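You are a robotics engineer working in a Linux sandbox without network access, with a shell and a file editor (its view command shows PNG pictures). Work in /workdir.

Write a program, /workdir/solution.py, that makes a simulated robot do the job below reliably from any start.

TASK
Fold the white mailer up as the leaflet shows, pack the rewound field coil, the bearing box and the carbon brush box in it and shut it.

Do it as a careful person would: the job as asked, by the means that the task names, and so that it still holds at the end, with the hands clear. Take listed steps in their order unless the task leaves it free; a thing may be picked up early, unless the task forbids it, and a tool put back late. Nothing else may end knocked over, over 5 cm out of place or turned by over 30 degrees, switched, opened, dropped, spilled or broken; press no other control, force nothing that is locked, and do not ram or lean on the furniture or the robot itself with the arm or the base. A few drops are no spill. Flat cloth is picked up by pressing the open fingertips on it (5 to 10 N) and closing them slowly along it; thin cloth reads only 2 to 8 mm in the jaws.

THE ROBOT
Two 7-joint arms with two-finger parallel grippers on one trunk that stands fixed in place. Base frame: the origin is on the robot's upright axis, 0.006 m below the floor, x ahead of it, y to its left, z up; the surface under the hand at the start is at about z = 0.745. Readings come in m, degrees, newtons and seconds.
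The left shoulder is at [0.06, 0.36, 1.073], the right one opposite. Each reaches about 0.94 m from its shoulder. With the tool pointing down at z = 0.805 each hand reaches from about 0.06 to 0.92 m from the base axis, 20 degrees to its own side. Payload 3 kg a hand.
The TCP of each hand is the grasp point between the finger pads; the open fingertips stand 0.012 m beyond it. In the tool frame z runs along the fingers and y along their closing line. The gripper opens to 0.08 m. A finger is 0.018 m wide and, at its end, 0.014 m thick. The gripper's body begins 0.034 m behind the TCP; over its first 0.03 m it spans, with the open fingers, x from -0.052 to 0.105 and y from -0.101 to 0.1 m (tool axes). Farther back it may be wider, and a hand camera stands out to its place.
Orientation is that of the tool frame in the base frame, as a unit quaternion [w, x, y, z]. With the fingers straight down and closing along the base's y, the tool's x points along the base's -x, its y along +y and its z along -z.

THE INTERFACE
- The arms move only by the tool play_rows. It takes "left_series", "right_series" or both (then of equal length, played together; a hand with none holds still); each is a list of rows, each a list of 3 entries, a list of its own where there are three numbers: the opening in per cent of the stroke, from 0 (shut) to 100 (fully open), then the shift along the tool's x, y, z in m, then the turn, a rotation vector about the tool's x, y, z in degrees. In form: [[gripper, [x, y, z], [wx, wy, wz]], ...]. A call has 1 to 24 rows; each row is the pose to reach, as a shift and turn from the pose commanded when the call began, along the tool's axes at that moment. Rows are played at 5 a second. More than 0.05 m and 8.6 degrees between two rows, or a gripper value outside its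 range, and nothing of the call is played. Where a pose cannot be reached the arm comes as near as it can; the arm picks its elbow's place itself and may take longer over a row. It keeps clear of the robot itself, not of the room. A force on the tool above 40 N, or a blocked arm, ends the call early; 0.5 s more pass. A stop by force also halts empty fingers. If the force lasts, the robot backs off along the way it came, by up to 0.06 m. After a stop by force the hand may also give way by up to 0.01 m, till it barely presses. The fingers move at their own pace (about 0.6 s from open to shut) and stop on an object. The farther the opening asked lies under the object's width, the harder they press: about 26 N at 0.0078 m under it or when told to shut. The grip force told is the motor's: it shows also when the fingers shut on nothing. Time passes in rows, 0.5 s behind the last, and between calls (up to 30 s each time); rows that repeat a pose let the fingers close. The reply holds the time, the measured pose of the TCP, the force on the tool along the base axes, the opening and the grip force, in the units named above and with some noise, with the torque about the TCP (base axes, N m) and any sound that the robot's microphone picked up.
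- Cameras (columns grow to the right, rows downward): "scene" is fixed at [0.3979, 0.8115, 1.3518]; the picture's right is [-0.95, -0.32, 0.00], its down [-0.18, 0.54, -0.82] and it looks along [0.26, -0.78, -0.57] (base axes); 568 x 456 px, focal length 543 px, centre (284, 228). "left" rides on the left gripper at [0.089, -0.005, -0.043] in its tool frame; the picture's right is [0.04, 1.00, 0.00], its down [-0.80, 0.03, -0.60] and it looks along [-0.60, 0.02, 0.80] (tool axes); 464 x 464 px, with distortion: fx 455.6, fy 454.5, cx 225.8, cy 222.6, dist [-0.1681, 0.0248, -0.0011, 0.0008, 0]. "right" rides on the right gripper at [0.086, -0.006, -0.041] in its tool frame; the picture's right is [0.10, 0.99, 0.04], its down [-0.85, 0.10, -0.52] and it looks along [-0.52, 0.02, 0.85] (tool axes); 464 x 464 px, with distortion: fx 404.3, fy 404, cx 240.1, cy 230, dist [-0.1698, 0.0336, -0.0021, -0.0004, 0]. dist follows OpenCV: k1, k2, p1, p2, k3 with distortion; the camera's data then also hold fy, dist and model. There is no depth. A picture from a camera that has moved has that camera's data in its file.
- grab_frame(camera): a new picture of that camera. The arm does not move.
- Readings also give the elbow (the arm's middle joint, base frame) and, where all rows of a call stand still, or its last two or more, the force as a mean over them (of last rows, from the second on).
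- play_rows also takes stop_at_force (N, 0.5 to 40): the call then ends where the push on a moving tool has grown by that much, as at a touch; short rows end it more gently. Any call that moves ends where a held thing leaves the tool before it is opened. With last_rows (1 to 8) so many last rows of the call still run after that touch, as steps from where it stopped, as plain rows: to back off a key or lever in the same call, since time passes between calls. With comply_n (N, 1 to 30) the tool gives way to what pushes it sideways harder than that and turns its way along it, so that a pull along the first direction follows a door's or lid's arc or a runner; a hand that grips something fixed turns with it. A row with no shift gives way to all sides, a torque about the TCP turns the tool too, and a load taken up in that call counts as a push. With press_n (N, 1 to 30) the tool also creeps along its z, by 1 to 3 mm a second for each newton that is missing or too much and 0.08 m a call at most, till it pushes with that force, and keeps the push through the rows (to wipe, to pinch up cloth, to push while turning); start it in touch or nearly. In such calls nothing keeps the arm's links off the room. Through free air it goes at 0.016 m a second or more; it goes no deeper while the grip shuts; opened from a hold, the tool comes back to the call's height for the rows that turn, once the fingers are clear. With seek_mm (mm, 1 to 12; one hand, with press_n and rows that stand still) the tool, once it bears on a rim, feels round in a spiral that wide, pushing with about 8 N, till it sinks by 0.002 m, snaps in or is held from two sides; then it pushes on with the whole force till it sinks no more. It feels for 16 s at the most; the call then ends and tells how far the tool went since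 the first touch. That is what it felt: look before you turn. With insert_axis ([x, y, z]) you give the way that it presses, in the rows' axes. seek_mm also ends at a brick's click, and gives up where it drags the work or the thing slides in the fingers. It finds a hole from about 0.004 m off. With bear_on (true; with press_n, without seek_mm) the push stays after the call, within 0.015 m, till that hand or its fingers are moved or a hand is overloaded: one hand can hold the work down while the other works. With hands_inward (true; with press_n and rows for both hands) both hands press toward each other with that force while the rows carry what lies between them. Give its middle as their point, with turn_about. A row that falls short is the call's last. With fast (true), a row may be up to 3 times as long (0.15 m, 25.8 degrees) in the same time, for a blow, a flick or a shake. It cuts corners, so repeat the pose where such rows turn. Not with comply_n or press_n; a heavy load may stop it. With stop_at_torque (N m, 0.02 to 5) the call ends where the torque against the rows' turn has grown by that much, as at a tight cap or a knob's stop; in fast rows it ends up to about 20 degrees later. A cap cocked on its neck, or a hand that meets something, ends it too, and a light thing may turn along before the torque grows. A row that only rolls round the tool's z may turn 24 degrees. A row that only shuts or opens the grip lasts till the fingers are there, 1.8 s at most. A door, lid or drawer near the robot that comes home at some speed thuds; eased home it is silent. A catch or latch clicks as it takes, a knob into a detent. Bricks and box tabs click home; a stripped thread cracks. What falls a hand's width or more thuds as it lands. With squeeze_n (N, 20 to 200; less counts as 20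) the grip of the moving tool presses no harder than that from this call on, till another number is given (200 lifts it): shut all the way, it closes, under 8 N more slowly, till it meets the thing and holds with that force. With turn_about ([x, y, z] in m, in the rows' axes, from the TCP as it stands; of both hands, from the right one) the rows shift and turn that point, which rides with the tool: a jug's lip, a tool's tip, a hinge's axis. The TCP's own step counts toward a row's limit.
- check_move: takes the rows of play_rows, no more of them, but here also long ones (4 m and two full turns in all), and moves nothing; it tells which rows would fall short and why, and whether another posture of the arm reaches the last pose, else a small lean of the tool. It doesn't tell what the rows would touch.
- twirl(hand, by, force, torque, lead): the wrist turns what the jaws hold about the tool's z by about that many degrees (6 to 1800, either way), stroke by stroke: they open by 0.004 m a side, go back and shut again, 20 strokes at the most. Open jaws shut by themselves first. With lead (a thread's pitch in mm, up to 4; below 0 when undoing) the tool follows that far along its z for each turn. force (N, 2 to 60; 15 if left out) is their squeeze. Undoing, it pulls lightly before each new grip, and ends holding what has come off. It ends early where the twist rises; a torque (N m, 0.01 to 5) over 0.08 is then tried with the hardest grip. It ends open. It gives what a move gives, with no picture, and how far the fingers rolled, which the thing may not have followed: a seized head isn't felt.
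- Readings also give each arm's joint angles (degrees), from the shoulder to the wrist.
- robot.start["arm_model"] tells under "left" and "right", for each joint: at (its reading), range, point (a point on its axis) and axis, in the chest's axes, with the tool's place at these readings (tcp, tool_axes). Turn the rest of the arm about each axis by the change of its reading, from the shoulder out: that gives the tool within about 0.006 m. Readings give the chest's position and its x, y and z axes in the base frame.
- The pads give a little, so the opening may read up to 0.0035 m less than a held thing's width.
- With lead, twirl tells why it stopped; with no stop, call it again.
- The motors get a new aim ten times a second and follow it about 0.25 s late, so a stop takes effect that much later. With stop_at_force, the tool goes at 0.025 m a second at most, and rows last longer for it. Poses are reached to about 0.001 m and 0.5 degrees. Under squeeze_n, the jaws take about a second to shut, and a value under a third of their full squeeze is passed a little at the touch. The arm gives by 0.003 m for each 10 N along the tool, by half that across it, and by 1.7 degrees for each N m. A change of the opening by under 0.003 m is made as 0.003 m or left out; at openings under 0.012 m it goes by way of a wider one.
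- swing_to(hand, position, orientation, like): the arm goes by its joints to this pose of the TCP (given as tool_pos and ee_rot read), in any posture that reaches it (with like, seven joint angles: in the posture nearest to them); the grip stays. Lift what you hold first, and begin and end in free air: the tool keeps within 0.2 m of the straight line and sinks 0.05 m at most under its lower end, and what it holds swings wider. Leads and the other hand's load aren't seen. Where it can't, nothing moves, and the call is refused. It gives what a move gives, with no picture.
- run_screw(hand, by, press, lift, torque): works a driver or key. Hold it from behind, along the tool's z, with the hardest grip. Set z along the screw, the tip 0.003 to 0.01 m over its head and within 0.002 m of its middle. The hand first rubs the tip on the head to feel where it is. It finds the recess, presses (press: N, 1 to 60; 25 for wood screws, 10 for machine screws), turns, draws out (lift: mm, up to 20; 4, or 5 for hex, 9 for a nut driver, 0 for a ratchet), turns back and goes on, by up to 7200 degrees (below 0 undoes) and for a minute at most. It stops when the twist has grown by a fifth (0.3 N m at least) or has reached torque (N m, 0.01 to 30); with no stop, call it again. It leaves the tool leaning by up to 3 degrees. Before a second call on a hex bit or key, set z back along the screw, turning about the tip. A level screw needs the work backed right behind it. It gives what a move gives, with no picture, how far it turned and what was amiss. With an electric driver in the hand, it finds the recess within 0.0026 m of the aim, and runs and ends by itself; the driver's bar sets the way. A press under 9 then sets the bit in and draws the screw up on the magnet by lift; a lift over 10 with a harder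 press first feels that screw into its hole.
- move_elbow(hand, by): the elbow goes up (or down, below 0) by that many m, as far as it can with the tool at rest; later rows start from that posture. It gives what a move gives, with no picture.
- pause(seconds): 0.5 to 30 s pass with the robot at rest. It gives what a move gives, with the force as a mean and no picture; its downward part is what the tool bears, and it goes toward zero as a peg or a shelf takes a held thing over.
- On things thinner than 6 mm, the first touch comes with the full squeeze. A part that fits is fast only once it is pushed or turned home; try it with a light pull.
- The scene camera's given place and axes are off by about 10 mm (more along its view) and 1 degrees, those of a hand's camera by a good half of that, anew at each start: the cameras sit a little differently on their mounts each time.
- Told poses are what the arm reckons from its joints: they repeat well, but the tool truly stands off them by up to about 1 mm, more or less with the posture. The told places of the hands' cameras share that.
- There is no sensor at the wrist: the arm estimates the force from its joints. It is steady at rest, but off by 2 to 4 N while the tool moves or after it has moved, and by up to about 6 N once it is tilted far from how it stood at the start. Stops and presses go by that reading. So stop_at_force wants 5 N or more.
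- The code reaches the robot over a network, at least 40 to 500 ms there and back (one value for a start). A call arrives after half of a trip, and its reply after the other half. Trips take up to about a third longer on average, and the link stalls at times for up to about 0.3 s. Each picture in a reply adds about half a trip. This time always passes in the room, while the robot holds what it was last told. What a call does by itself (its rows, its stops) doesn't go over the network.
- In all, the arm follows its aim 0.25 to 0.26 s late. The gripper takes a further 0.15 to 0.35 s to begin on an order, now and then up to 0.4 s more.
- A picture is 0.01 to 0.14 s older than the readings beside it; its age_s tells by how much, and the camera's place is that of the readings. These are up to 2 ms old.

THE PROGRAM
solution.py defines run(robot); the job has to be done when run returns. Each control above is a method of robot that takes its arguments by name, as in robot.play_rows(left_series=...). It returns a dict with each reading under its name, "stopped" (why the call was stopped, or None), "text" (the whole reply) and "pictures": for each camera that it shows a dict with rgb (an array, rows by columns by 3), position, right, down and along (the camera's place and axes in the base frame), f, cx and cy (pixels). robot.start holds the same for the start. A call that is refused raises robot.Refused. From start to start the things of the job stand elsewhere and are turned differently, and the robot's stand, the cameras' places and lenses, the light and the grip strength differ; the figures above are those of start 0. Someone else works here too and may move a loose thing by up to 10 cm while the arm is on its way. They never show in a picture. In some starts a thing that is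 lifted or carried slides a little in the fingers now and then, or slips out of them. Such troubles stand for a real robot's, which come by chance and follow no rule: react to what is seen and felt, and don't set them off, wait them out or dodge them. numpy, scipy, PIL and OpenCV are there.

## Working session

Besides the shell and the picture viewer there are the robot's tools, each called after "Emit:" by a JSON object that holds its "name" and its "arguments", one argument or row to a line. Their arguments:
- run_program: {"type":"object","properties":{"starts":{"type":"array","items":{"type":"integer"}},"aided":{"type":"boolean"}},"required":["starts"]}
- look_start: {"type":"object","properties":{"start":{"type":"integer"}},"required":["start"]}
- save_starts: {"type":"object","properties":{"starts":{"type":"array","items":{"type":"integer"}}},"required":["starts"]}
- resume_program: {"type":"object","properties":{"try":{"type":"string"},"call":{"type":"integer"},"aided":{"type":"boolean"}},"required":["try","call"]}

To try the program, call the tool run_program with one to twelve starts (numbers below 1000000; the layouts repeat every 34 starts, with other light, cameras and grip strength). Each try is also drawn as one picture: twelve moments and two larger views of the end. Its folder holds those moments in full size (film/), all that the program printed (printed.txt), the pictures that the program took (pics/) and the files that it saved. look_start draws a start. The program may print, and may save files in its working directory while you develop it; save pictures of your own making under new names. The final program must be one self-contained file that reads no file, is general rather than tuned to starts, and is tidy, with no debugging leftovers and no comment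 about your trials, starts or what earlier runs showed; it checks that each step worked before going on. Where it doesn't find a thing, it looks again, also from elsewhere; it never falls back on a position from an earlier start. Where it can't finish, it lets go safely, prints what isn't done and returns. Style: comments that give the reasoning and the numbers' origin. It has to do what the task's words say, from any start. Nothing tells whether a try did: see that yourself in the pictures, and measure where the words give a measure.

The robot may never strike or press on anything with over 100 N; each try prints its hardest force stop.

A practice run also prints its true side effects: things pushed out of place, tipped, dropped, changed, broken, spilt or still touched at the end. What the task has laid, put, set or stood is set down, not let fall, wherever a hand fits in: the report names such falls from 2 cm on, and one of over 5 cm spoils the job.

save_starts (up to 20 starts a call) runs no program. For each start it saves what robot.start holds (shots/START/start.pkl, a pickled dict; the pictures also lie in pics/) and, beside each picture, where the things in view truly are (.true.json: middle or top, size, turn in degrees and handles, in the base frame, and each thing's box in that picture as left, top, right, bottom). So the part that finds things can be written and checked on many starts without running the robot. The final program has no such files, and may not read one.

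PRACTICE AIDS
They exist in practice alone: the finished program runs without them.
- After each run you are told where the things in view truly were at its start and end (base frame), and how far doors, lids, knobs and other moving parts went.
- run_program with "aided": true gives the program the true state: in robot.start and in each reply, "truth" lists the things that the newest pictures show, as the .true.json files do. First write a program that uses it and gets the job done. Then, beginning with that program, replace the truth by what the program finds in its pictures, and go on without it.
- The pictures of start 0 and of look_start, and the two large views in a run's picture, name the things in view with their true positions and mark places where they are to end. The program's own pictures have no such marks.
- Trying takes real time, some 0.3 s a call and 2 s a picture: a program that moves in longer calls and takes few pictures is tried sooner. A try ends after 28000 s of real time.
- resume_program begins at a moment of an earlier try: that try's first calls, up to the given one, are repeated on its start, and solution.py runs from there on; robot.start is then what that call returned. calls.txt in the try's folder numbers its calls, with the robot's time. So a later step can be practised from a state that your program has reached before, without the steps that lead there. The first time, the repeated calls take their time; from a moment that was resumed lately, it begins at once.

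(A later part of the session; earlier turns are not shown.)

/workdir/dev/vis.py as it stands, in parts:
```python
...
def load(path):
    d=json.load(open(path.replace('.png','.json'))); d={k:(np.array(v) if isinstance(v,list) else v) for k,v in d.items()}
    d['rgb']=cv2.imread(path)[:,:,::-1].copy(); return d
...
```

Emit:
{"name": "run_program", "arguments": {
  "starts": [0,9,15,10],
  "aided": true
}}

```text
start 0: the program ran to its end; ended at 22 s after 12 calls; force stops 0; side effects: none; picture: runs/038_start0/film.png
truly, at the start (base frame, m): white mailer middle [0.568, 0.105, 0.747], turned -121.0 degrees; rewound field coil middle [0.58, -0.238, 0.755], turned 170.0 degrees; white mailer inside top [0.572, 0.103, 0.748], turned -121.0 degrees; bearing box middle [0.807, 0.404, 0.754], turned 81.0 degrees; carbon brush box middle [0.709, -0.158, 0.754], turned -80.0 degrees; white mailer right inner wall middle [0.465, -0.065, 0.747], turned to 0.0 degrees (shut 90.0, open 0.0); white mailer right wall top middle [0.483, -0.036, 0.747], turned to 0.0 degrees (shut 90.0, open 0.0); white mailer right back ear middle [0.583, -0.047, 0.747], turned to 0.0 degrees (shut 90.0, open 0.0); white mailer right outer wall middle [0.501, -0.006, 0.747], turned to 0.0 degrees (shut 90.0, open 0.0); white mailer left front ear middle [0.553, 0.257, 0.747], turned to -0.0 degrees (shut 90.0, open 0.0); white mailer right lid wing middle [0.67, -0.085, 0.747], turned to 0.0 degrees (shut 90.0, open 0.0); white mailer left outer wall middle [0.636, 0.216, 0.747], turned to 0.0 degrees (shut 90.0, open 0.0); white mailer left wall top middle [0.654, 0.246, 0.747], turned to 0.0 degrees (shut 90.0, open 0.0); white mailer left inner wall middle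 [0.671, 0.275, 0.747], turned to 0.0 degrees (shut 90.0, open 0.0); white mailer front wall middle [0.489, 0.153, 0.747], turned to 0.0 degrees (shut 90.0, open 0.0); white mailer right front ear middle [0.427, 0.048, 0.747], turned to -0.0 degrees (shut 90.0, open 0.0)
truly, at the end (base frame, m): white mailer middle [0.568, 0.105, 0.747], turned -121.0 degrees; rewound field coil middle [0.58, -0.238, 0.755], turned 170.0 degrees; white mailer inside top [0.572, 0.103, 0.748], turned -121.0 degrees; bearing box middle [0.807, 0.404, 0.754], turned 81.0 degrees; carbon brush box middle [0.709, -0.158, 0.754], turned -80.0 degrees; white mailer left front ear middle [0.553, 0.257, 0.747], turned to -0.0 degrees (shut 90.0, open 0.0); white mailer front wall middle [0.489, 0.153, 0.747], turned to 0.0 degrees (shut 90.0, open 0.0); white mailer left outer wall middle [0.636, 0.216, 0.747], turned to 0.0 degrees (shut 90.0, open 0.0); white mailer left wall top middle [0.654, 0.246, 0.747], turned to 0.0 degrees (shut 90.0, open 0.0); white mailer left inner wall middle [0.671, 0.275, 0.747], turned to 0.0 degrees (shut 90.0, open 0.0); white mailer right inner wall middle [0.465, -0.065, 0.747], turned to 0.0 degrees (shut 90.0, open 0.0); white mailer right front ear middle [0.427, 0.048, 0.747], turned to -0.0 degrees (shut 90.0, open 0.0); white mailer right wall top middle [0.483, -0.036, 0.747], turned to 0.0 degrees (shut 90.0, open 0.0); white mailer right back ear middle [0.583, -0.047, 0.747], turned to 0.0 degrees (shut 90.0, open 0.0); white mailer left back ear middle [0.71, 0.162, 0.747], turned to 0.0 degrees (shut 90.0, open 0.0); white mailer right outer wall middle [0.501, -0.006, 0.747], turned to 0.0 degrees (shut 90.0, open 0.0)
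truly, parts that move: white mailer right inner wall turns from 90 (shut) to 0 (open) degrees: 0 at the start, 0 to 0 on the way, 0 at the end; white mailer right wall top turns from 90 (shut) to 0 (open) degrees: 0 at the start, 0 to 0 on the way, 0 at the end; white mailer right back ear turns from 90 (shut) to 0 (open) degrees: 0 at the start, 0 to 0 on the way, 0 at the end; white mailer right outer wall turns from 90 (shut) to 0 (open) degrees: 0 at the start, 0 to 0 on the way, 0 at the end; white mailer left front ear turns from 90 (shut) to 0 (open) degrees: -0 at the start, -0 to -0 on the way, -0 at the end; white mailer right lid wing turns from 90 (shut) to 0 (open) degrees: 0 at the start, 0 to 0 on the way, 0 at the end; white mailer left outer wall turns from 90 (shut) to 0 (open) degrees: 0 at the start, 0 to 0 on the way, 0 at the end; white mailer left wall top turns from 90 (shut) to 0 (open) degrees: 0 at the start, 0 to 0 on the way, 0 at the end

start 9: the program ran to its end; ended at 24 s after 12 calls; force stops 0; side effects: none; picture: runs/038_start9/film.png
truly, at the start (base frame, m): white mailer middle [0.511, 0.266, 0.734], turned 149.0 degrees; rewound field coil middle [0.594, 0.032, 0.742], turned -121.0 degrees; white mailer inside top [0.509, 0.263, 0.736], turned 149.0 degrees; bearing box middle [0.528, 0.502, 0.741], turned 89.0 degrees; carbon brush box middle [0.627, -0.132, 0.742], turned -176.0 degrees; white mailer left lid wing middle [0.509, 0.051, 0.734], turned to -0.0 degrees (shut 90.0, open 0.0); white mailer left back ear middle [0.568, 0.124, 0.734], turned to -0.0 degrees (shut 90.0, open 0.0); white mailer lid middle [0.415, 0.109, 0.734], turned to -0.0 degrees (shut 90.0, open 0.0); white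 mailer tuck flap middle [0.369, 0.034, 0.734], turned to 0.0 degrees (shut 90.0, open 0.0); white mailer left inner wall middle [0.681, 0.163, 0.734], turned to -0.0 degrees (shut 90.0, open 0.0); white mailer left wall top middle [0.652, 0.181, 0.734], turned to -0.0 degrees (shut 90.0, open 0.0); white mailer back wall middle [0.462, 0.187, 0.734], turned to -0.0 degrees (shut 90.0, open 0.0); white mailer left outer wall middle [0.622, 0.199, 0.734], turned to -0.0 degrees (shut 90.0, open 0.0); white mailer right front ear middle [0.454, 0.408, 0.734], turned to -0.0 degrees (shut 90.0, open 0.0); white mailer front wall middle [0.559, 0.346, 0.734], turned to -0.0 degrees (shut 90.0, open 0.0); white mailer right outer wall middle [0.4, 0.334, 0.734], turned to -0.0 degrees (shut 90.0, open 0.0)
truly, at the end (base frame, m): white mailer middle [0.511, 0.266, 0.734], turned 149.0 degrees; rewound field coil middle [0.594, 0.032, 0.742], turned -121.0 degrees; white mailer inside top [0.509, 0.263, 0.736], turned 149.0 degrees; bearing box middle [0.528, 0.502, 0.741], turned 89.0 degrees; carbon brush box middle [0.627, -0.132, 0.742], turned -176.0 degrees; white mailer right outer wall middle [0.4, 0.334, 0.734], turned to -0.0 degrees (shut 90.0, open 0.0); white mailer back wall middle [0.462, 0.187, 0.734], turned to -0.0 degrees (shut 90.0, open 0.0); white mailer front wall middle [0.559, 0.346, 0.734], turned to -0.0 degrees (shut 90.0, open 0.0); white mailer right back ear middle [0.359, 0.252, 0.734], turned to -0.0 degrees (shut 90.0, open 0.0); white mailer right wall top middle [0.37, 0.352, 0.734], turned to -0.0 degrees (shut 90.0, open 0.0); white mailer right front ear middle [0.454, 0.408, 0.734], turned to -0.0 degrees (shut 90.0, open 0.0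); white mailer right inner wall middle [0.341, 0.37, 0.734], turned to -0.0 degrees (shut 90.0, open 0.0); white mailer left outer wall middle [0.622, 0.199, 0.734], turned to -0.0 degrees (shut 90.0, open 0.0); white mailer lid middle [0.415, 0.109, 0.734], turned to -0.0 degrees (shut 90.0, open 0.0); white mailer right lid wing middle [0.32, 0.165, 0.734], turned to -0.0 degrees (shut 90.0, open 0.0); white mailer left back ear middle [0.568, 0.124, 0.734], turned to -0.0 degrees (shut 90.0, open 0.0)
truly, parts that move: white mailer left lid wing turns from 90 (shut) to 0 (open) degrees: -0 at the start, -0 to -0 on the way, -0 at the end; white mailer left back ear turns from 90 (shut) to 0 (open) degrees: -0 at the start, -0 to -0 on the way, -0 at the end; white mailer lid turns from 90 (shut) to 0 (open) degrees: -0 at the start, -0 to -0 on the way, -0 at the end; white mailer tuck flap turns from 90 (shut) to 0 (open) degrees: 0 at the start, 0 to 0 on the way, 0 at the end; white mailer left inner wall turns from 90 (shut) to 0 (open) degrees: -0 at the start, -0 to -0 on the way, -0 at the end; white mailer left wall top turns from 90 (shut) to 0 (open) degrees: -0 at the start, -0 to -0 on the way, -0 at the end; white mailer back wall turns from 90 (shut) to 0 (open) degrees: -0 at the start, -0 to -0 on the way, -0 at the end; white mailer left outer wall turns from 90 (shut) to 0 (open) degrees: -0 at the start, -0 to -0 on the way, -0 at the end

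start 15: the program ran to its end; ended at 19 s after 12 calls; force stops 0; side effects: none; picture: runs/038_start15/film.png
truly, at the start (base frame, m): white mailer middle [0.457, -0.124, 0.745], turned -112.0 degrees; rewound field coil middle [0.429, -0.381, 0.754], turned -90.0 degrees; white mailer inside top [0.46, -0.125, 0.746], turned -112.0 degrees; bearing box middle [0.613, 0.41, 0.751], turned -20.0 degrees; carbon brush box middle [0.596, -0.305, 0.755], turned -178.0 degrees; white mailer right inner wall middle [0.383, -0.309, 0.745], turned to -0.0 degrees (shut 90.0, open 0.0); white mailer right wall top middle [0.396, -0.277, 0.745], turned to -0.0 degrees (shut 90.0, open 0.0); white mailer left wall top middle [0.517, 0.03, 0.745], turned to -0.0 degrees (shut 90.0, open 0.0); white mailer left inner wall middle [0.53, 0.061, 0.745], turned to -0.0 degrees (shut 90.0, open 0.0); white mailer left outer wall middle [0.505, -0.003, 0.745], turned to -0.0 degrees (shut 90.0, open 0.0); white mailer right outer wall middle [0.408, -0.244, 0.745], turned to 0.0 degrees (shut 90.0, open 0.0); white mailer left front ear middle [0.416, 0.024, 0.745], turned to -0.0 degrees (shut 90.0, open 0.0); white mailer right back ear middle [0.497, -0.271, 0.745], turned to 0.0 degrees (shut 90.0, open 0.0); white mailer left back ear middle [0.587, -0.044, 0.745], turned to 0.0 degrees (shut 90.0, open 0.0); white mailer right front ear middle [0.326, -0.203, 0.745], turned to -0.0 degrees (shut 90.0, open 0.0); white mailer right lid wing middle [0.588, -0.295, 0.745], turned to -0.0 degrees (shut 90.0, open 0.0)
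truly, at the end (base frame, m): white mailer middle [0.457, -0.124, 0.745], turned -112.0 degrees; rewound field coil middle [0.429, -0.381, 0.754], turned -90.0 degrees; white mailer inside top [0.46, -0.125, 0.746], turned -112.0 degrees; bearing box middle [0.613, 0.41, 0.751], turned -20.0 degrees; carbon brush box middle [0.596, -0.305, 0.755], turned -178.0 degrees; white mailer right back ear middle [0.497, -0.271, 0.745], turned to 0.0 degrees (shut 90.0, open 0.0); white mailer right wall top middle [0.396, -0.277, 0.745], turned to -0.0 degrees (shut 90.0, open 0.0); white mailer right outer wall middle [0.408, -0.244, 0.745], turned to 0.0 degrees (shut 90.0, open 0.0); white mailer right inner wall middle [0.383, -0.309, 0.745], turned to -0.0 degrees (shut 90.0, open 0.0); white mailer right lid wing middle [0.588, -0.295, 0.745], turned to -0.0 degrees (shut 90.0, open 0.0); white mailer back wall middle [0.543, -0.158, 0.745], turned to 0.0 degrees (shut 90.0, open 0.0); white mailer right front ear middle [0.326, -0.203, 0.745], turned to -0.0 degrees (shut 90.0, open 0.0); white mailer lid middle [0.628, -0.192, 0.745], turned to -0.0 degrees (shut 90.0, open 0.0); white mailer front wall middle [0.37, -0.089, 0.745], turned to -0.0 degrees (shut 90.0, open 0.0); white mailer left inner wall middle [0.53, 0.061, 0.745], turned to -0.0 degrees (shut 90.0, open 0.0); white mailer tuck flap middle [0.709, -0.224, 0.745], turned to -0.0 degrees (shut 90.0, open 0.0)
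truly, parts that move: white mailer right inner wall turns from 90 (shut) to 0 (open) degrees: -0 at the start, -0 to -0 on the way, -0 at the end; white mailer right wall top turns from 90 (shut) to 0 (open) degrees: -0 at the start, -0 to -0 on the way, -0 at the end; white mailer left wall top turns from 90 (shut) to 0 (open) degrees: -0 at the start, -0 to -0 on the way, -0 at the end; white mailer left inner wall turns from 90 (shut) to 0 (open) degrees: -0 at the start, -0 to -0 on the way, -0 at the end; white mailer left outer wall turns from 90 (shut) to 0 (open) degrees: -0 at the start, -0 to -0 on the way, -0 at the end; white mailer right outer wall turns from 90 (shut) to 0 (open) degrees: 0 at the start, 0 to 0 on the way, 0 at the end; white mailer left front ear turns from 90 (shut) to 0 (open) degrees: -0 at the start, -0 to -0 on the way, -0 at the end; white mailer right back ear turns from 90 (shut) to 0 (open) degrees: 0 at the start, 0 to 0 on the way, 0 at the end

start 10: the program ran to its end; ended at 23 s after 12 calls; force stops 0; side effects: none; picture: runs/038_start10/film.png
truly, at the start (base frame, m): white mailer middle [0.647, 0.041, 0.749], turned 54.0 degrees; rewound field coil middle [0.789, -0.207, 0.757], turned -157.0 degrees; white mailer inside top [0.644, 0.043, 0.751], turned 54.0 degrees; bearing box middle [0.786, 0.26, 0.756], turned -150.0 degrees; carbon brush box middle [0.69, -0.367, 0.757], turned -164.0 degrees; white mailer left inner wall middle [0.529, -0.12, 0.749], turned to -0.0 degrees (shut 90.0, open 0.0); white mailer left wall top middle [0.549, -0.092, 0.749], turned to -0.0 degrees (shut 90.0, open 0.0); white mailer left front ear middle [0.648, -0.112, 0.749], turned to -0.0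 degrees (shut 90.0, open 0.0); white mailer left outer wall middle [0.57, -0.064, 0.749], turned to 0.0 degrees (shut 90.0, open 0.0); white mailer lid middle [0.499, 0.15, 0.749], turned to -0.0 degrees (shut 90.0, open 0.0); white mailer left back ear middle [0.501, -0.003, 0.749], turned to -0.0 degrees (shut 90.0, open 0.0); white mailer back wall middle [0.572, 0.096, 0.749], turned to -0.0 degrees (shut 90.0, open 0.0); white mailer right lid wing middle [0.564, 0.24, 0.749], turned to -0.0 degrees (shut 90.0, open 0.0); white mailer tuck flap middle [0.428, 0.202, 0.749], turned to 0.0 degrees (shut 90.0, open 0.0); white mailer right back ear middle [0.646, 0.193, 0.749], turned to -0.0 degrees (shut 90.0, open 0.0); white mailer left lid wing middle [0.432, 0.062, 0.749], turned to -0.0 degrees (shut 90.0, open 0.0)
truly, at the end (base frame, m): white mailer middle [0.647, 0.041, 0.749], turned 54.0 degrees; rewound field coil middle [0.789, -0.207, 0.757], turned -157.0 degrees; white mailer inside top [0.644, 0.043, 0.751], turned 54.0 degrees; bearing box middle [0.786, 0.26, 0.756], turned -150.0 degrees; carbon brush box middle [0.69, -0.367, 0.757], turned -164.0 degrees; white mailer tuck flap middle [0.428, 0.202, 0.749], turned to 0.0 degrees (shut 90.0, open 0.0); white mailer right lid wing middle [0.564, 0.24, 0.749], turned to -0.0 degrees (shut 90.0, open 0.0); white mailer lid middle [0.499, 0.15, 0.749], turned to -0.0 degrees (shut 90.0, open 0.0); white mailer left inner wall middle [0.529, -0.12, 0.749], turned to -0.0 degrees (shut 90.0, open 0.0); white mailer right back ear middle [0.646, 0.193, 0.749], turned to -0.0 degrees (shut 90.0, open 0.0); white mailer left wall top middle [0.549, -0.092, 0.749], turned to -0.0 degrees (shut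 90.0, open 0.0); white mailer back wall middle [0.572, 0.096, 0.749], turned to -0.0 degrees (shut 90.0, open 0.0); white mailer left lid wing middle [0.432, 0.062, 0.749], turned to -0.0 degrees (shut 90.0, open 0.0); white mailer left outer wall middle [0.57, -0.064, 0.749], turned to 0.0 degrees (shut 90.0, open 0.0); white mailer left front ear middle [0.648, -0.112, 0.749], turned to -0.0 degrees (shut 90.0, open 0.0); white mailer left back ear middle [0.501, -0.003, 0.749], turned to -0.0 degrees (shut 90.0, open 0.0)
truly, parts that move: white mailer left inner wall turns from 90 (shut) to 0 (open) degrees: -0 at the start, -0 to -0 on the way, -0 at the end; white mailer left wall top turns from 90 (shut) to 0 (open) degrees: -0 at the start, -0 to -0 on the way, -0 at the end; white mailer left front ear turns from 90 (shut) to 0 (open) degrees: -0 at the start, -0 to -0 on the way, -0 at the end; white mailer left outer wall turns from 90 (shut) to 0 (open) degrees: 0 at the start, 0 to 0 on the way, 0 at the end; white mailer lid turns from 90 (shut) to 0 (open) degrees: -0 at the start, -0 to -0 on the way, -0 at the end; white mailer left back ear turns from 90 (shut) to 0 (open) degrees: -0 at the start, -0 to -0 on the way, -0 at the end; white mailer back wall turns from 90 (shut) to 0 (open) degrees: -0 at the start, -0 to -0 on the way, -0 at the end; white mailer right lid wing turns from 90 (shut) to 0 (open) degrees: -0 at the start, -0 to -0 on the way, -0 at the end
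```

```bash
cd /workdir; python3 -c "
import pickle,glob,cv2,numpy as np
R=[]
for f in sorted(glob.glob('runs/*/data.pkl')):
    D,T=pickle.load(open(f,'rb')); R.append(np.hstack([cv2.resize(d[2]['rgb'][::-1,::-1,::-1],(310,310),interpolation=cv2.INTER_AREA) for d in D]))
print(D[0][2].keys())
cv2.imwrite('tmp/a.png',np.vstack(R))"
```

```text
dict_keys(['position', 'right', 'down', 'along', 'f', 'cx', 'cy', 'fy', 'dist', 'model', 'age_s', 'rgb'])
```

View /workdir/tmp/a.png

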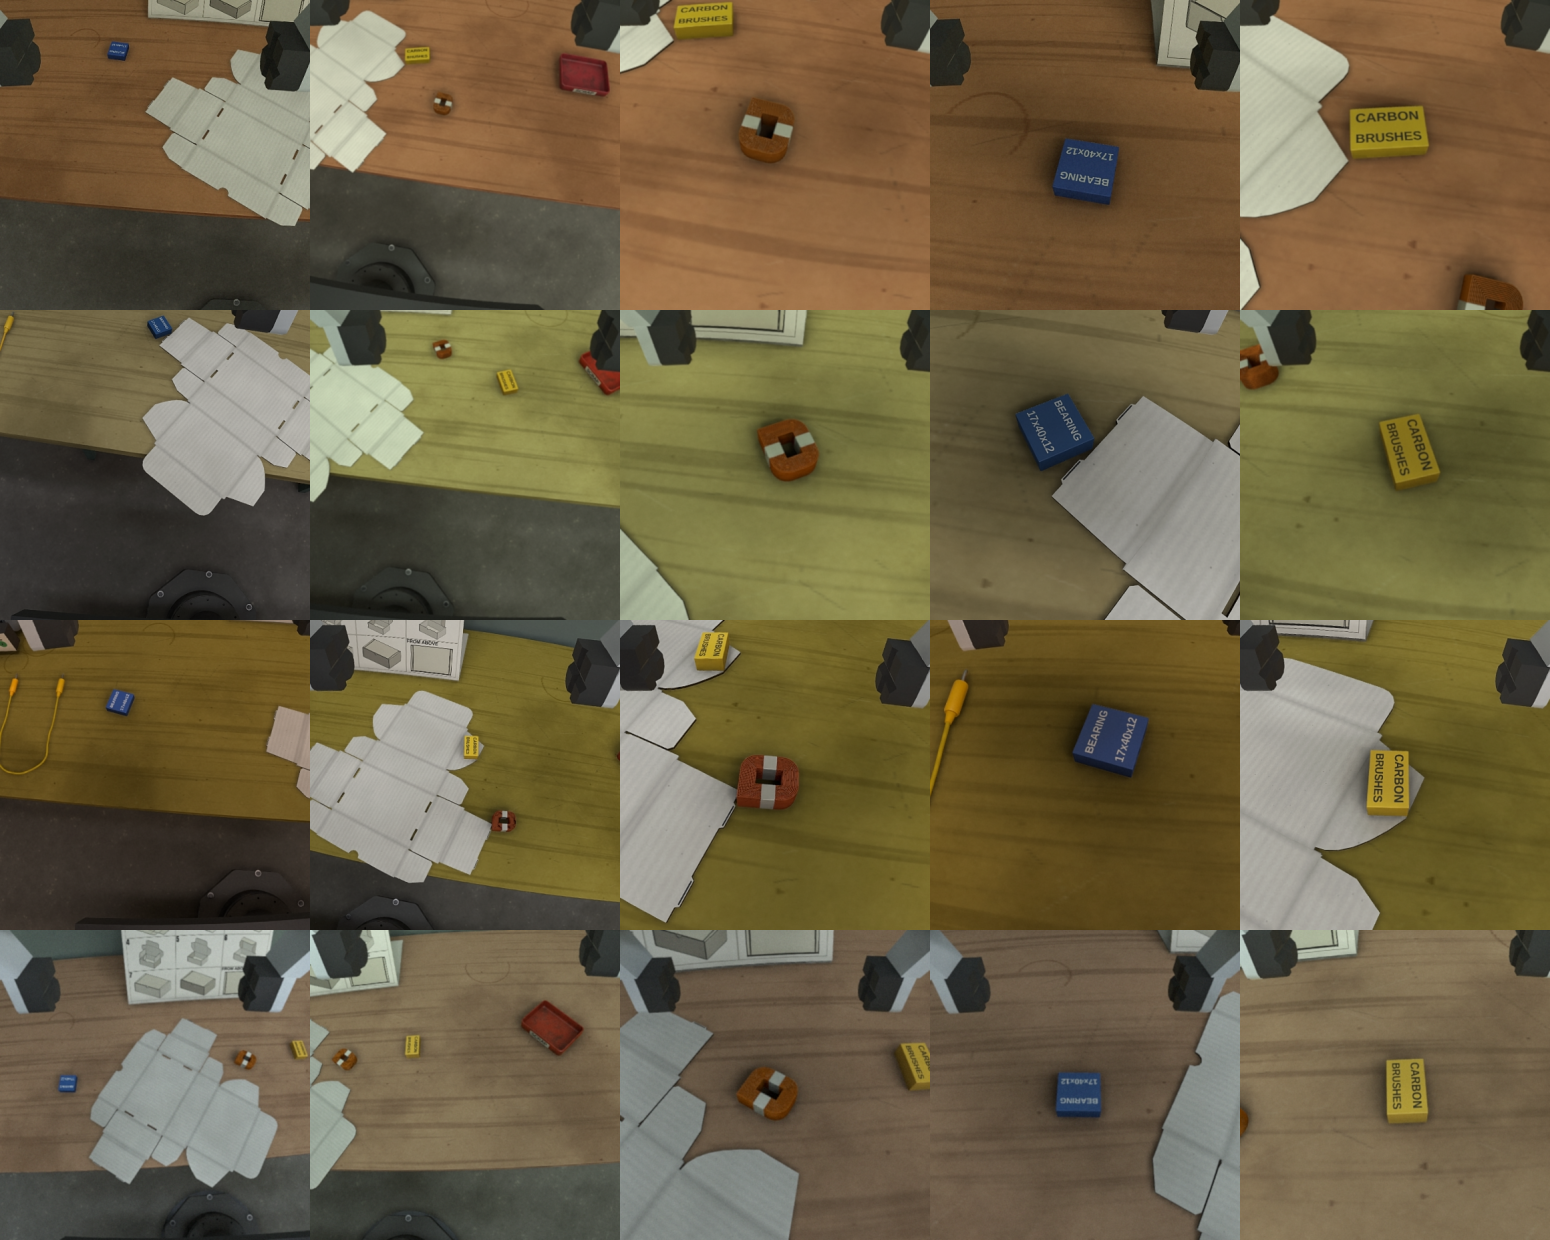

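```bash
cd /workdir && ls && ls src dev && cat build && cat solution.py && cat src/1_base.py
```

```text
build
dev
last
pics
runs
shots
show
solution.py
src
start0
tmp
dev:
__pycache__
clear.py
core.py
geo.py
kin.py
lib.py
steps.py
vis.py

src:
1_base.py
2_arms.py
5_fold.py
#!/bin/bash
cat /workdir/src/[0-9]_*.py > /workdir/dev/core.py
import sys; sys.path.insert(0,'/workdir/dev')
from core import *
import pickle
def run(robot):
    a=Arms(robot); a.frame=pose((0,0,745),turn('z',-90)); D=[]; T={}
    def pic(s,tag):
        r=a.call('grab_frame',camera=NAME[s]); T.update({t['name']:t for t in r['truth']}); D.append((tag,s,r['pictures'][NAME[s]],a.measured(s)))
    a.move_both({s:mirrored(pose((290,365,500),tool(90,0,-15)),s) for s in SIDES},step=40,hold=1)
    for s in SIDES: pic(s,'survey')
    for n in ('rewound field coil','bearing box','carbon brush box'):
        p=apply(inverse(a.frame),np.array(T[n]['centre'])*1000); s=1 if p[0]>0 else -1
        a.move(s,at((p[0],p[1]-30,140),tool(90,0,-8)),step=40,hold=1); pic(s,n)
        a.move(s,mirrored(pose((290,465,300),tool(90)),s),step=40)
    pickle.dump((D,T),open('data.pkl','wb'))
"""Fold the white roll-end mailer, pack the three motor spares in it and shut it.

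Units are mm, degrees and newtons.  Two frames are used, both with z = 0 on the bench top:
the bench frame (x to the robot's right, y ahead) and the mailer frame (origin in the middle of
the mailer's floor, x along it, y toward the lid).  A `side` is +1 for right and -1 for left and
names a hand as well as the half of the mailer on which that hand works.
"""
import re

import cv2
import numpy as np
from scipy import ndimage
from scipy.optimize import linear_sum_assignment, minimize
from scipy.spatial.transform import Rotation

LEFT, RIGHT = SIDES = (-1, 1)
NAME = {LEFT: "left", RIGHT: "right"}
TIP = 12.0        # the fingertips stand this far beyond the TCP
OPEN = 80.0       # the jaws' stroke
STIFFNESS = 2.6   # N for each mm that a fingertip is commanded into something rigid


class Setback(Exception):
    """A step did not come out as planned."""


# ---------------------------------------------------------------- geometry

def turn(axis, degrees):
    axis = np.eye(3)["xyz".index(axis)] if isinstance(axis, str) else np.asarray(axis, float)
    return cv2.Rodrigues(axis * np.radians(degrees))[0]


def turn_vector(R):
    return np.degrees(Rotation.from_matrix(R).as_rotvec())


def pose(p=(0, 0, 0), R=np.eye(3)):
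    T = np.eye(4)
    T[:3, :3], T[:3, 3] = R, p
    return T


def flat_pose(x, y, yaw):
    return pose((x, y, 0), turn("z", yaw))


def inverse(T):
    return pose(-T[:3, :3].T @ T[:3, 3], T[:3, :3].T)


def apply(T, points):
    return np.asarray(points, float) @ T[:3, :3].T + T[:3, 3]


def about(point, axis, degrees):
    """The turn about a line through a point."""
    R = turn(axis, degrees)
    return pose(point - R @ point, R)


def shifted(T, x=0, y=0, z=0):
    return pose((x, y, z)) @ T


def mirrored(T, side):
    """A pose written for the right hand, carried over to the hand of `side`."""
    return np.diag([side, 1, 1, 1.0]) @ T @ np.diag([1, side, 1, 1.0])


def cos_sin(degrees):
    return np.array([np.cos(np.radians(degrees)), np.sin(np.radians(degrees))])


def wrapped(degrees, period=360):
    return (degrees + period / 2) % period - period / 2


def tool(camera, inward=0, ahead=0):
    """Orientation of the right hand.

    With the fingers down, its camera points outward (camera = 0), to the robot (90) or inward
    (180).  Then the fingers are swung inward, and then ahead, by so many degrees.
    """
    return turn("x", ahead) @ turn("y", inward) @ turn("z", -camera) @ np.diag([1.0, -1, -1])


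def at(place, R, point=(0, 0, TIP)):
    """The pose with orientation R that brings a point of the tool to a place."""
    return pose(np.asarray(place, float) - R @ point, R)


def tip_corners(width):
    """Outer corners of the fingertips: a finger is 18 wide and 14 thick."""
    return np.array([[x, y, TIP] for x in (-9, 9) for y in (-14 - width / 2, 14 + width / 2)])


def resting(place, R, normal=(0, 0, 1), corners=tip_corners(0)):
    """The pose in which the corners' middle is over `place` and the lowest of them on its plane."""
    middle = corners.mean(0)
    return at(place - np.asarray(normal) * ((corners - middle) @ R.T @ normal).min(), R, middle)


def poking(place, R, normal, corners=tip_corners(0)):
    """The pose in which whichever corner leads toward a surface touches it at `place`."""
    height = corners @ R.T @ normal
    weight = np.exp((height.min() - height) / 1.5)   # hands over smoothly from corner to corner
    corner = weight @ corners / weight.sum()
    return at(place + np.asarray(normal) * (R @ corner @ normal - height.min()), R, corner)


def blend(A, B, t):
    """A pose between two (base frame).  Lean and twist are blended apart, so that the camera never
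    turns through "away from the robot", where the last joint's range ends."""
    upright = np.diag([-1.0, 1, -1])

    def lean_and_twist(R):
        axis = np.array([R[1, 2], -R[0, 2], 0])
        sine = np.linalg.norm(axis)
        lean = axis / max(sine, 1e-12) * np.arctan2(sine, -R[2, 2])
        Q = cv2.Rodrigues(-lean)[0] @ R @ upright
        return np.array([lean[0], lean[1], np.degrees(np.arctan2(Q[1, 0], Q[0, 0]))])

    x, y, twist = (1 - t) * lean_and_twist(A[:3, :3]) + t * lean_and_twist(B[:3, :3])
    R = cv2.Rodrigues(np.array([x, y, 0]))[0] @ turn("z", twist) @ upright
    return pose((1 - t) * A[:3, 3] + t * B[:3, 3], R)


# ---------------------------------------------------------------- the mailer's die cut

CARD = 3.0   # thickness; the creases bend about the card's middle


def die_cut():
    """panel: (parent, a point of its crease, the crease's axis, outline), as measured on the flat
    blank.  Every crease is at 0 degrees when flat and at 90 in the finished box."""
    def other_half(points):
        return [(-x, y) for x, y in points[::-1]]

    ear = [(94.7, 64.5), (148, 64.5), (151, 67.7), (151, 106.5), (126.5, 120), (94.7, 122)]
    wing = [(87, 126.5), (96, 128), (104, 132), (113, 139), (122, 148.5), (131, 161), (141, 176.6),
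            (141, 217.7), (87, 237)]
    tuck = [(83, 244), (83, 279), (81.3, 287.3), (76.6, 294.2), (69.7, 298.9), (61.4, 300.5)]
    panels = {}
    for name, parent, y, half in (("floor", None, 0, [(98, -61.5), (98, 61.5)]),
                                  ("front", "floor", -61.5, [(95, -124), (95, -61.5)]),
                                  ("back", "floor", 61.5, [(95, 61.5), (95, 124)]),
                                  ("lid", "back", 124, [(87, 124), (87, 244)]),
                                  ("tuck", "lid", 244, tuck)):
        panels[name] = (parent, (0, y, CARD / 2), (np.sign(y), 0, 0), np.array(half + other_half(half)))
    for side in SIDES:
        for name, parent, x, outline in (
                ("front ear", "front", 94.7, [(x, -y) for x, y in ear[::-1]]),
                ("back ear", "back", 94.7, ear),
                ("wing", "lid", 87, wing),
                ("outer", "floor", 98, [(98, -63), (161.5, -63), (161.5, 63), (98, 63)]),
                ("top", ("outer", side), 161.5, [(161.5, -59), (168.3, -59), (168.3, 59), (161.5, 59)]),
                ("inner", ("top", side), 168.3, [(168.3, -59), (228.5, -55.8), (228.5, 55.8), (168.3, 59)])):
            outline = outline if side == RIGHT else other_half(outline)
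            panels[name, side] = (parent, (side * x, 0, CARD / 2), (0, -side, 0), np.array(outline))
    return panels


PANELS = die_cut()
FRONT_CREASE = np.array(PANELS["front"][1])
LID_CREASE = np.array([0, 61.5, 64.0])   # with the back wall upright
BLANK_MIDDLE = np.array([0, 58.0, 0])    # of the smallest circle (radius 258) round the flat blank


def panel_frames(angles):
    """For each panel, the motion from the flat blank to its place with these crease angles."""
    frames = {"floor": np.eye(4)}
    for name, (parent, point, axis, _) in PANELS.items():
        if parent:
            frames[name] = frames[parent] @ about(np.array(point), axis, angles.get(name, 0))
    return frames
```

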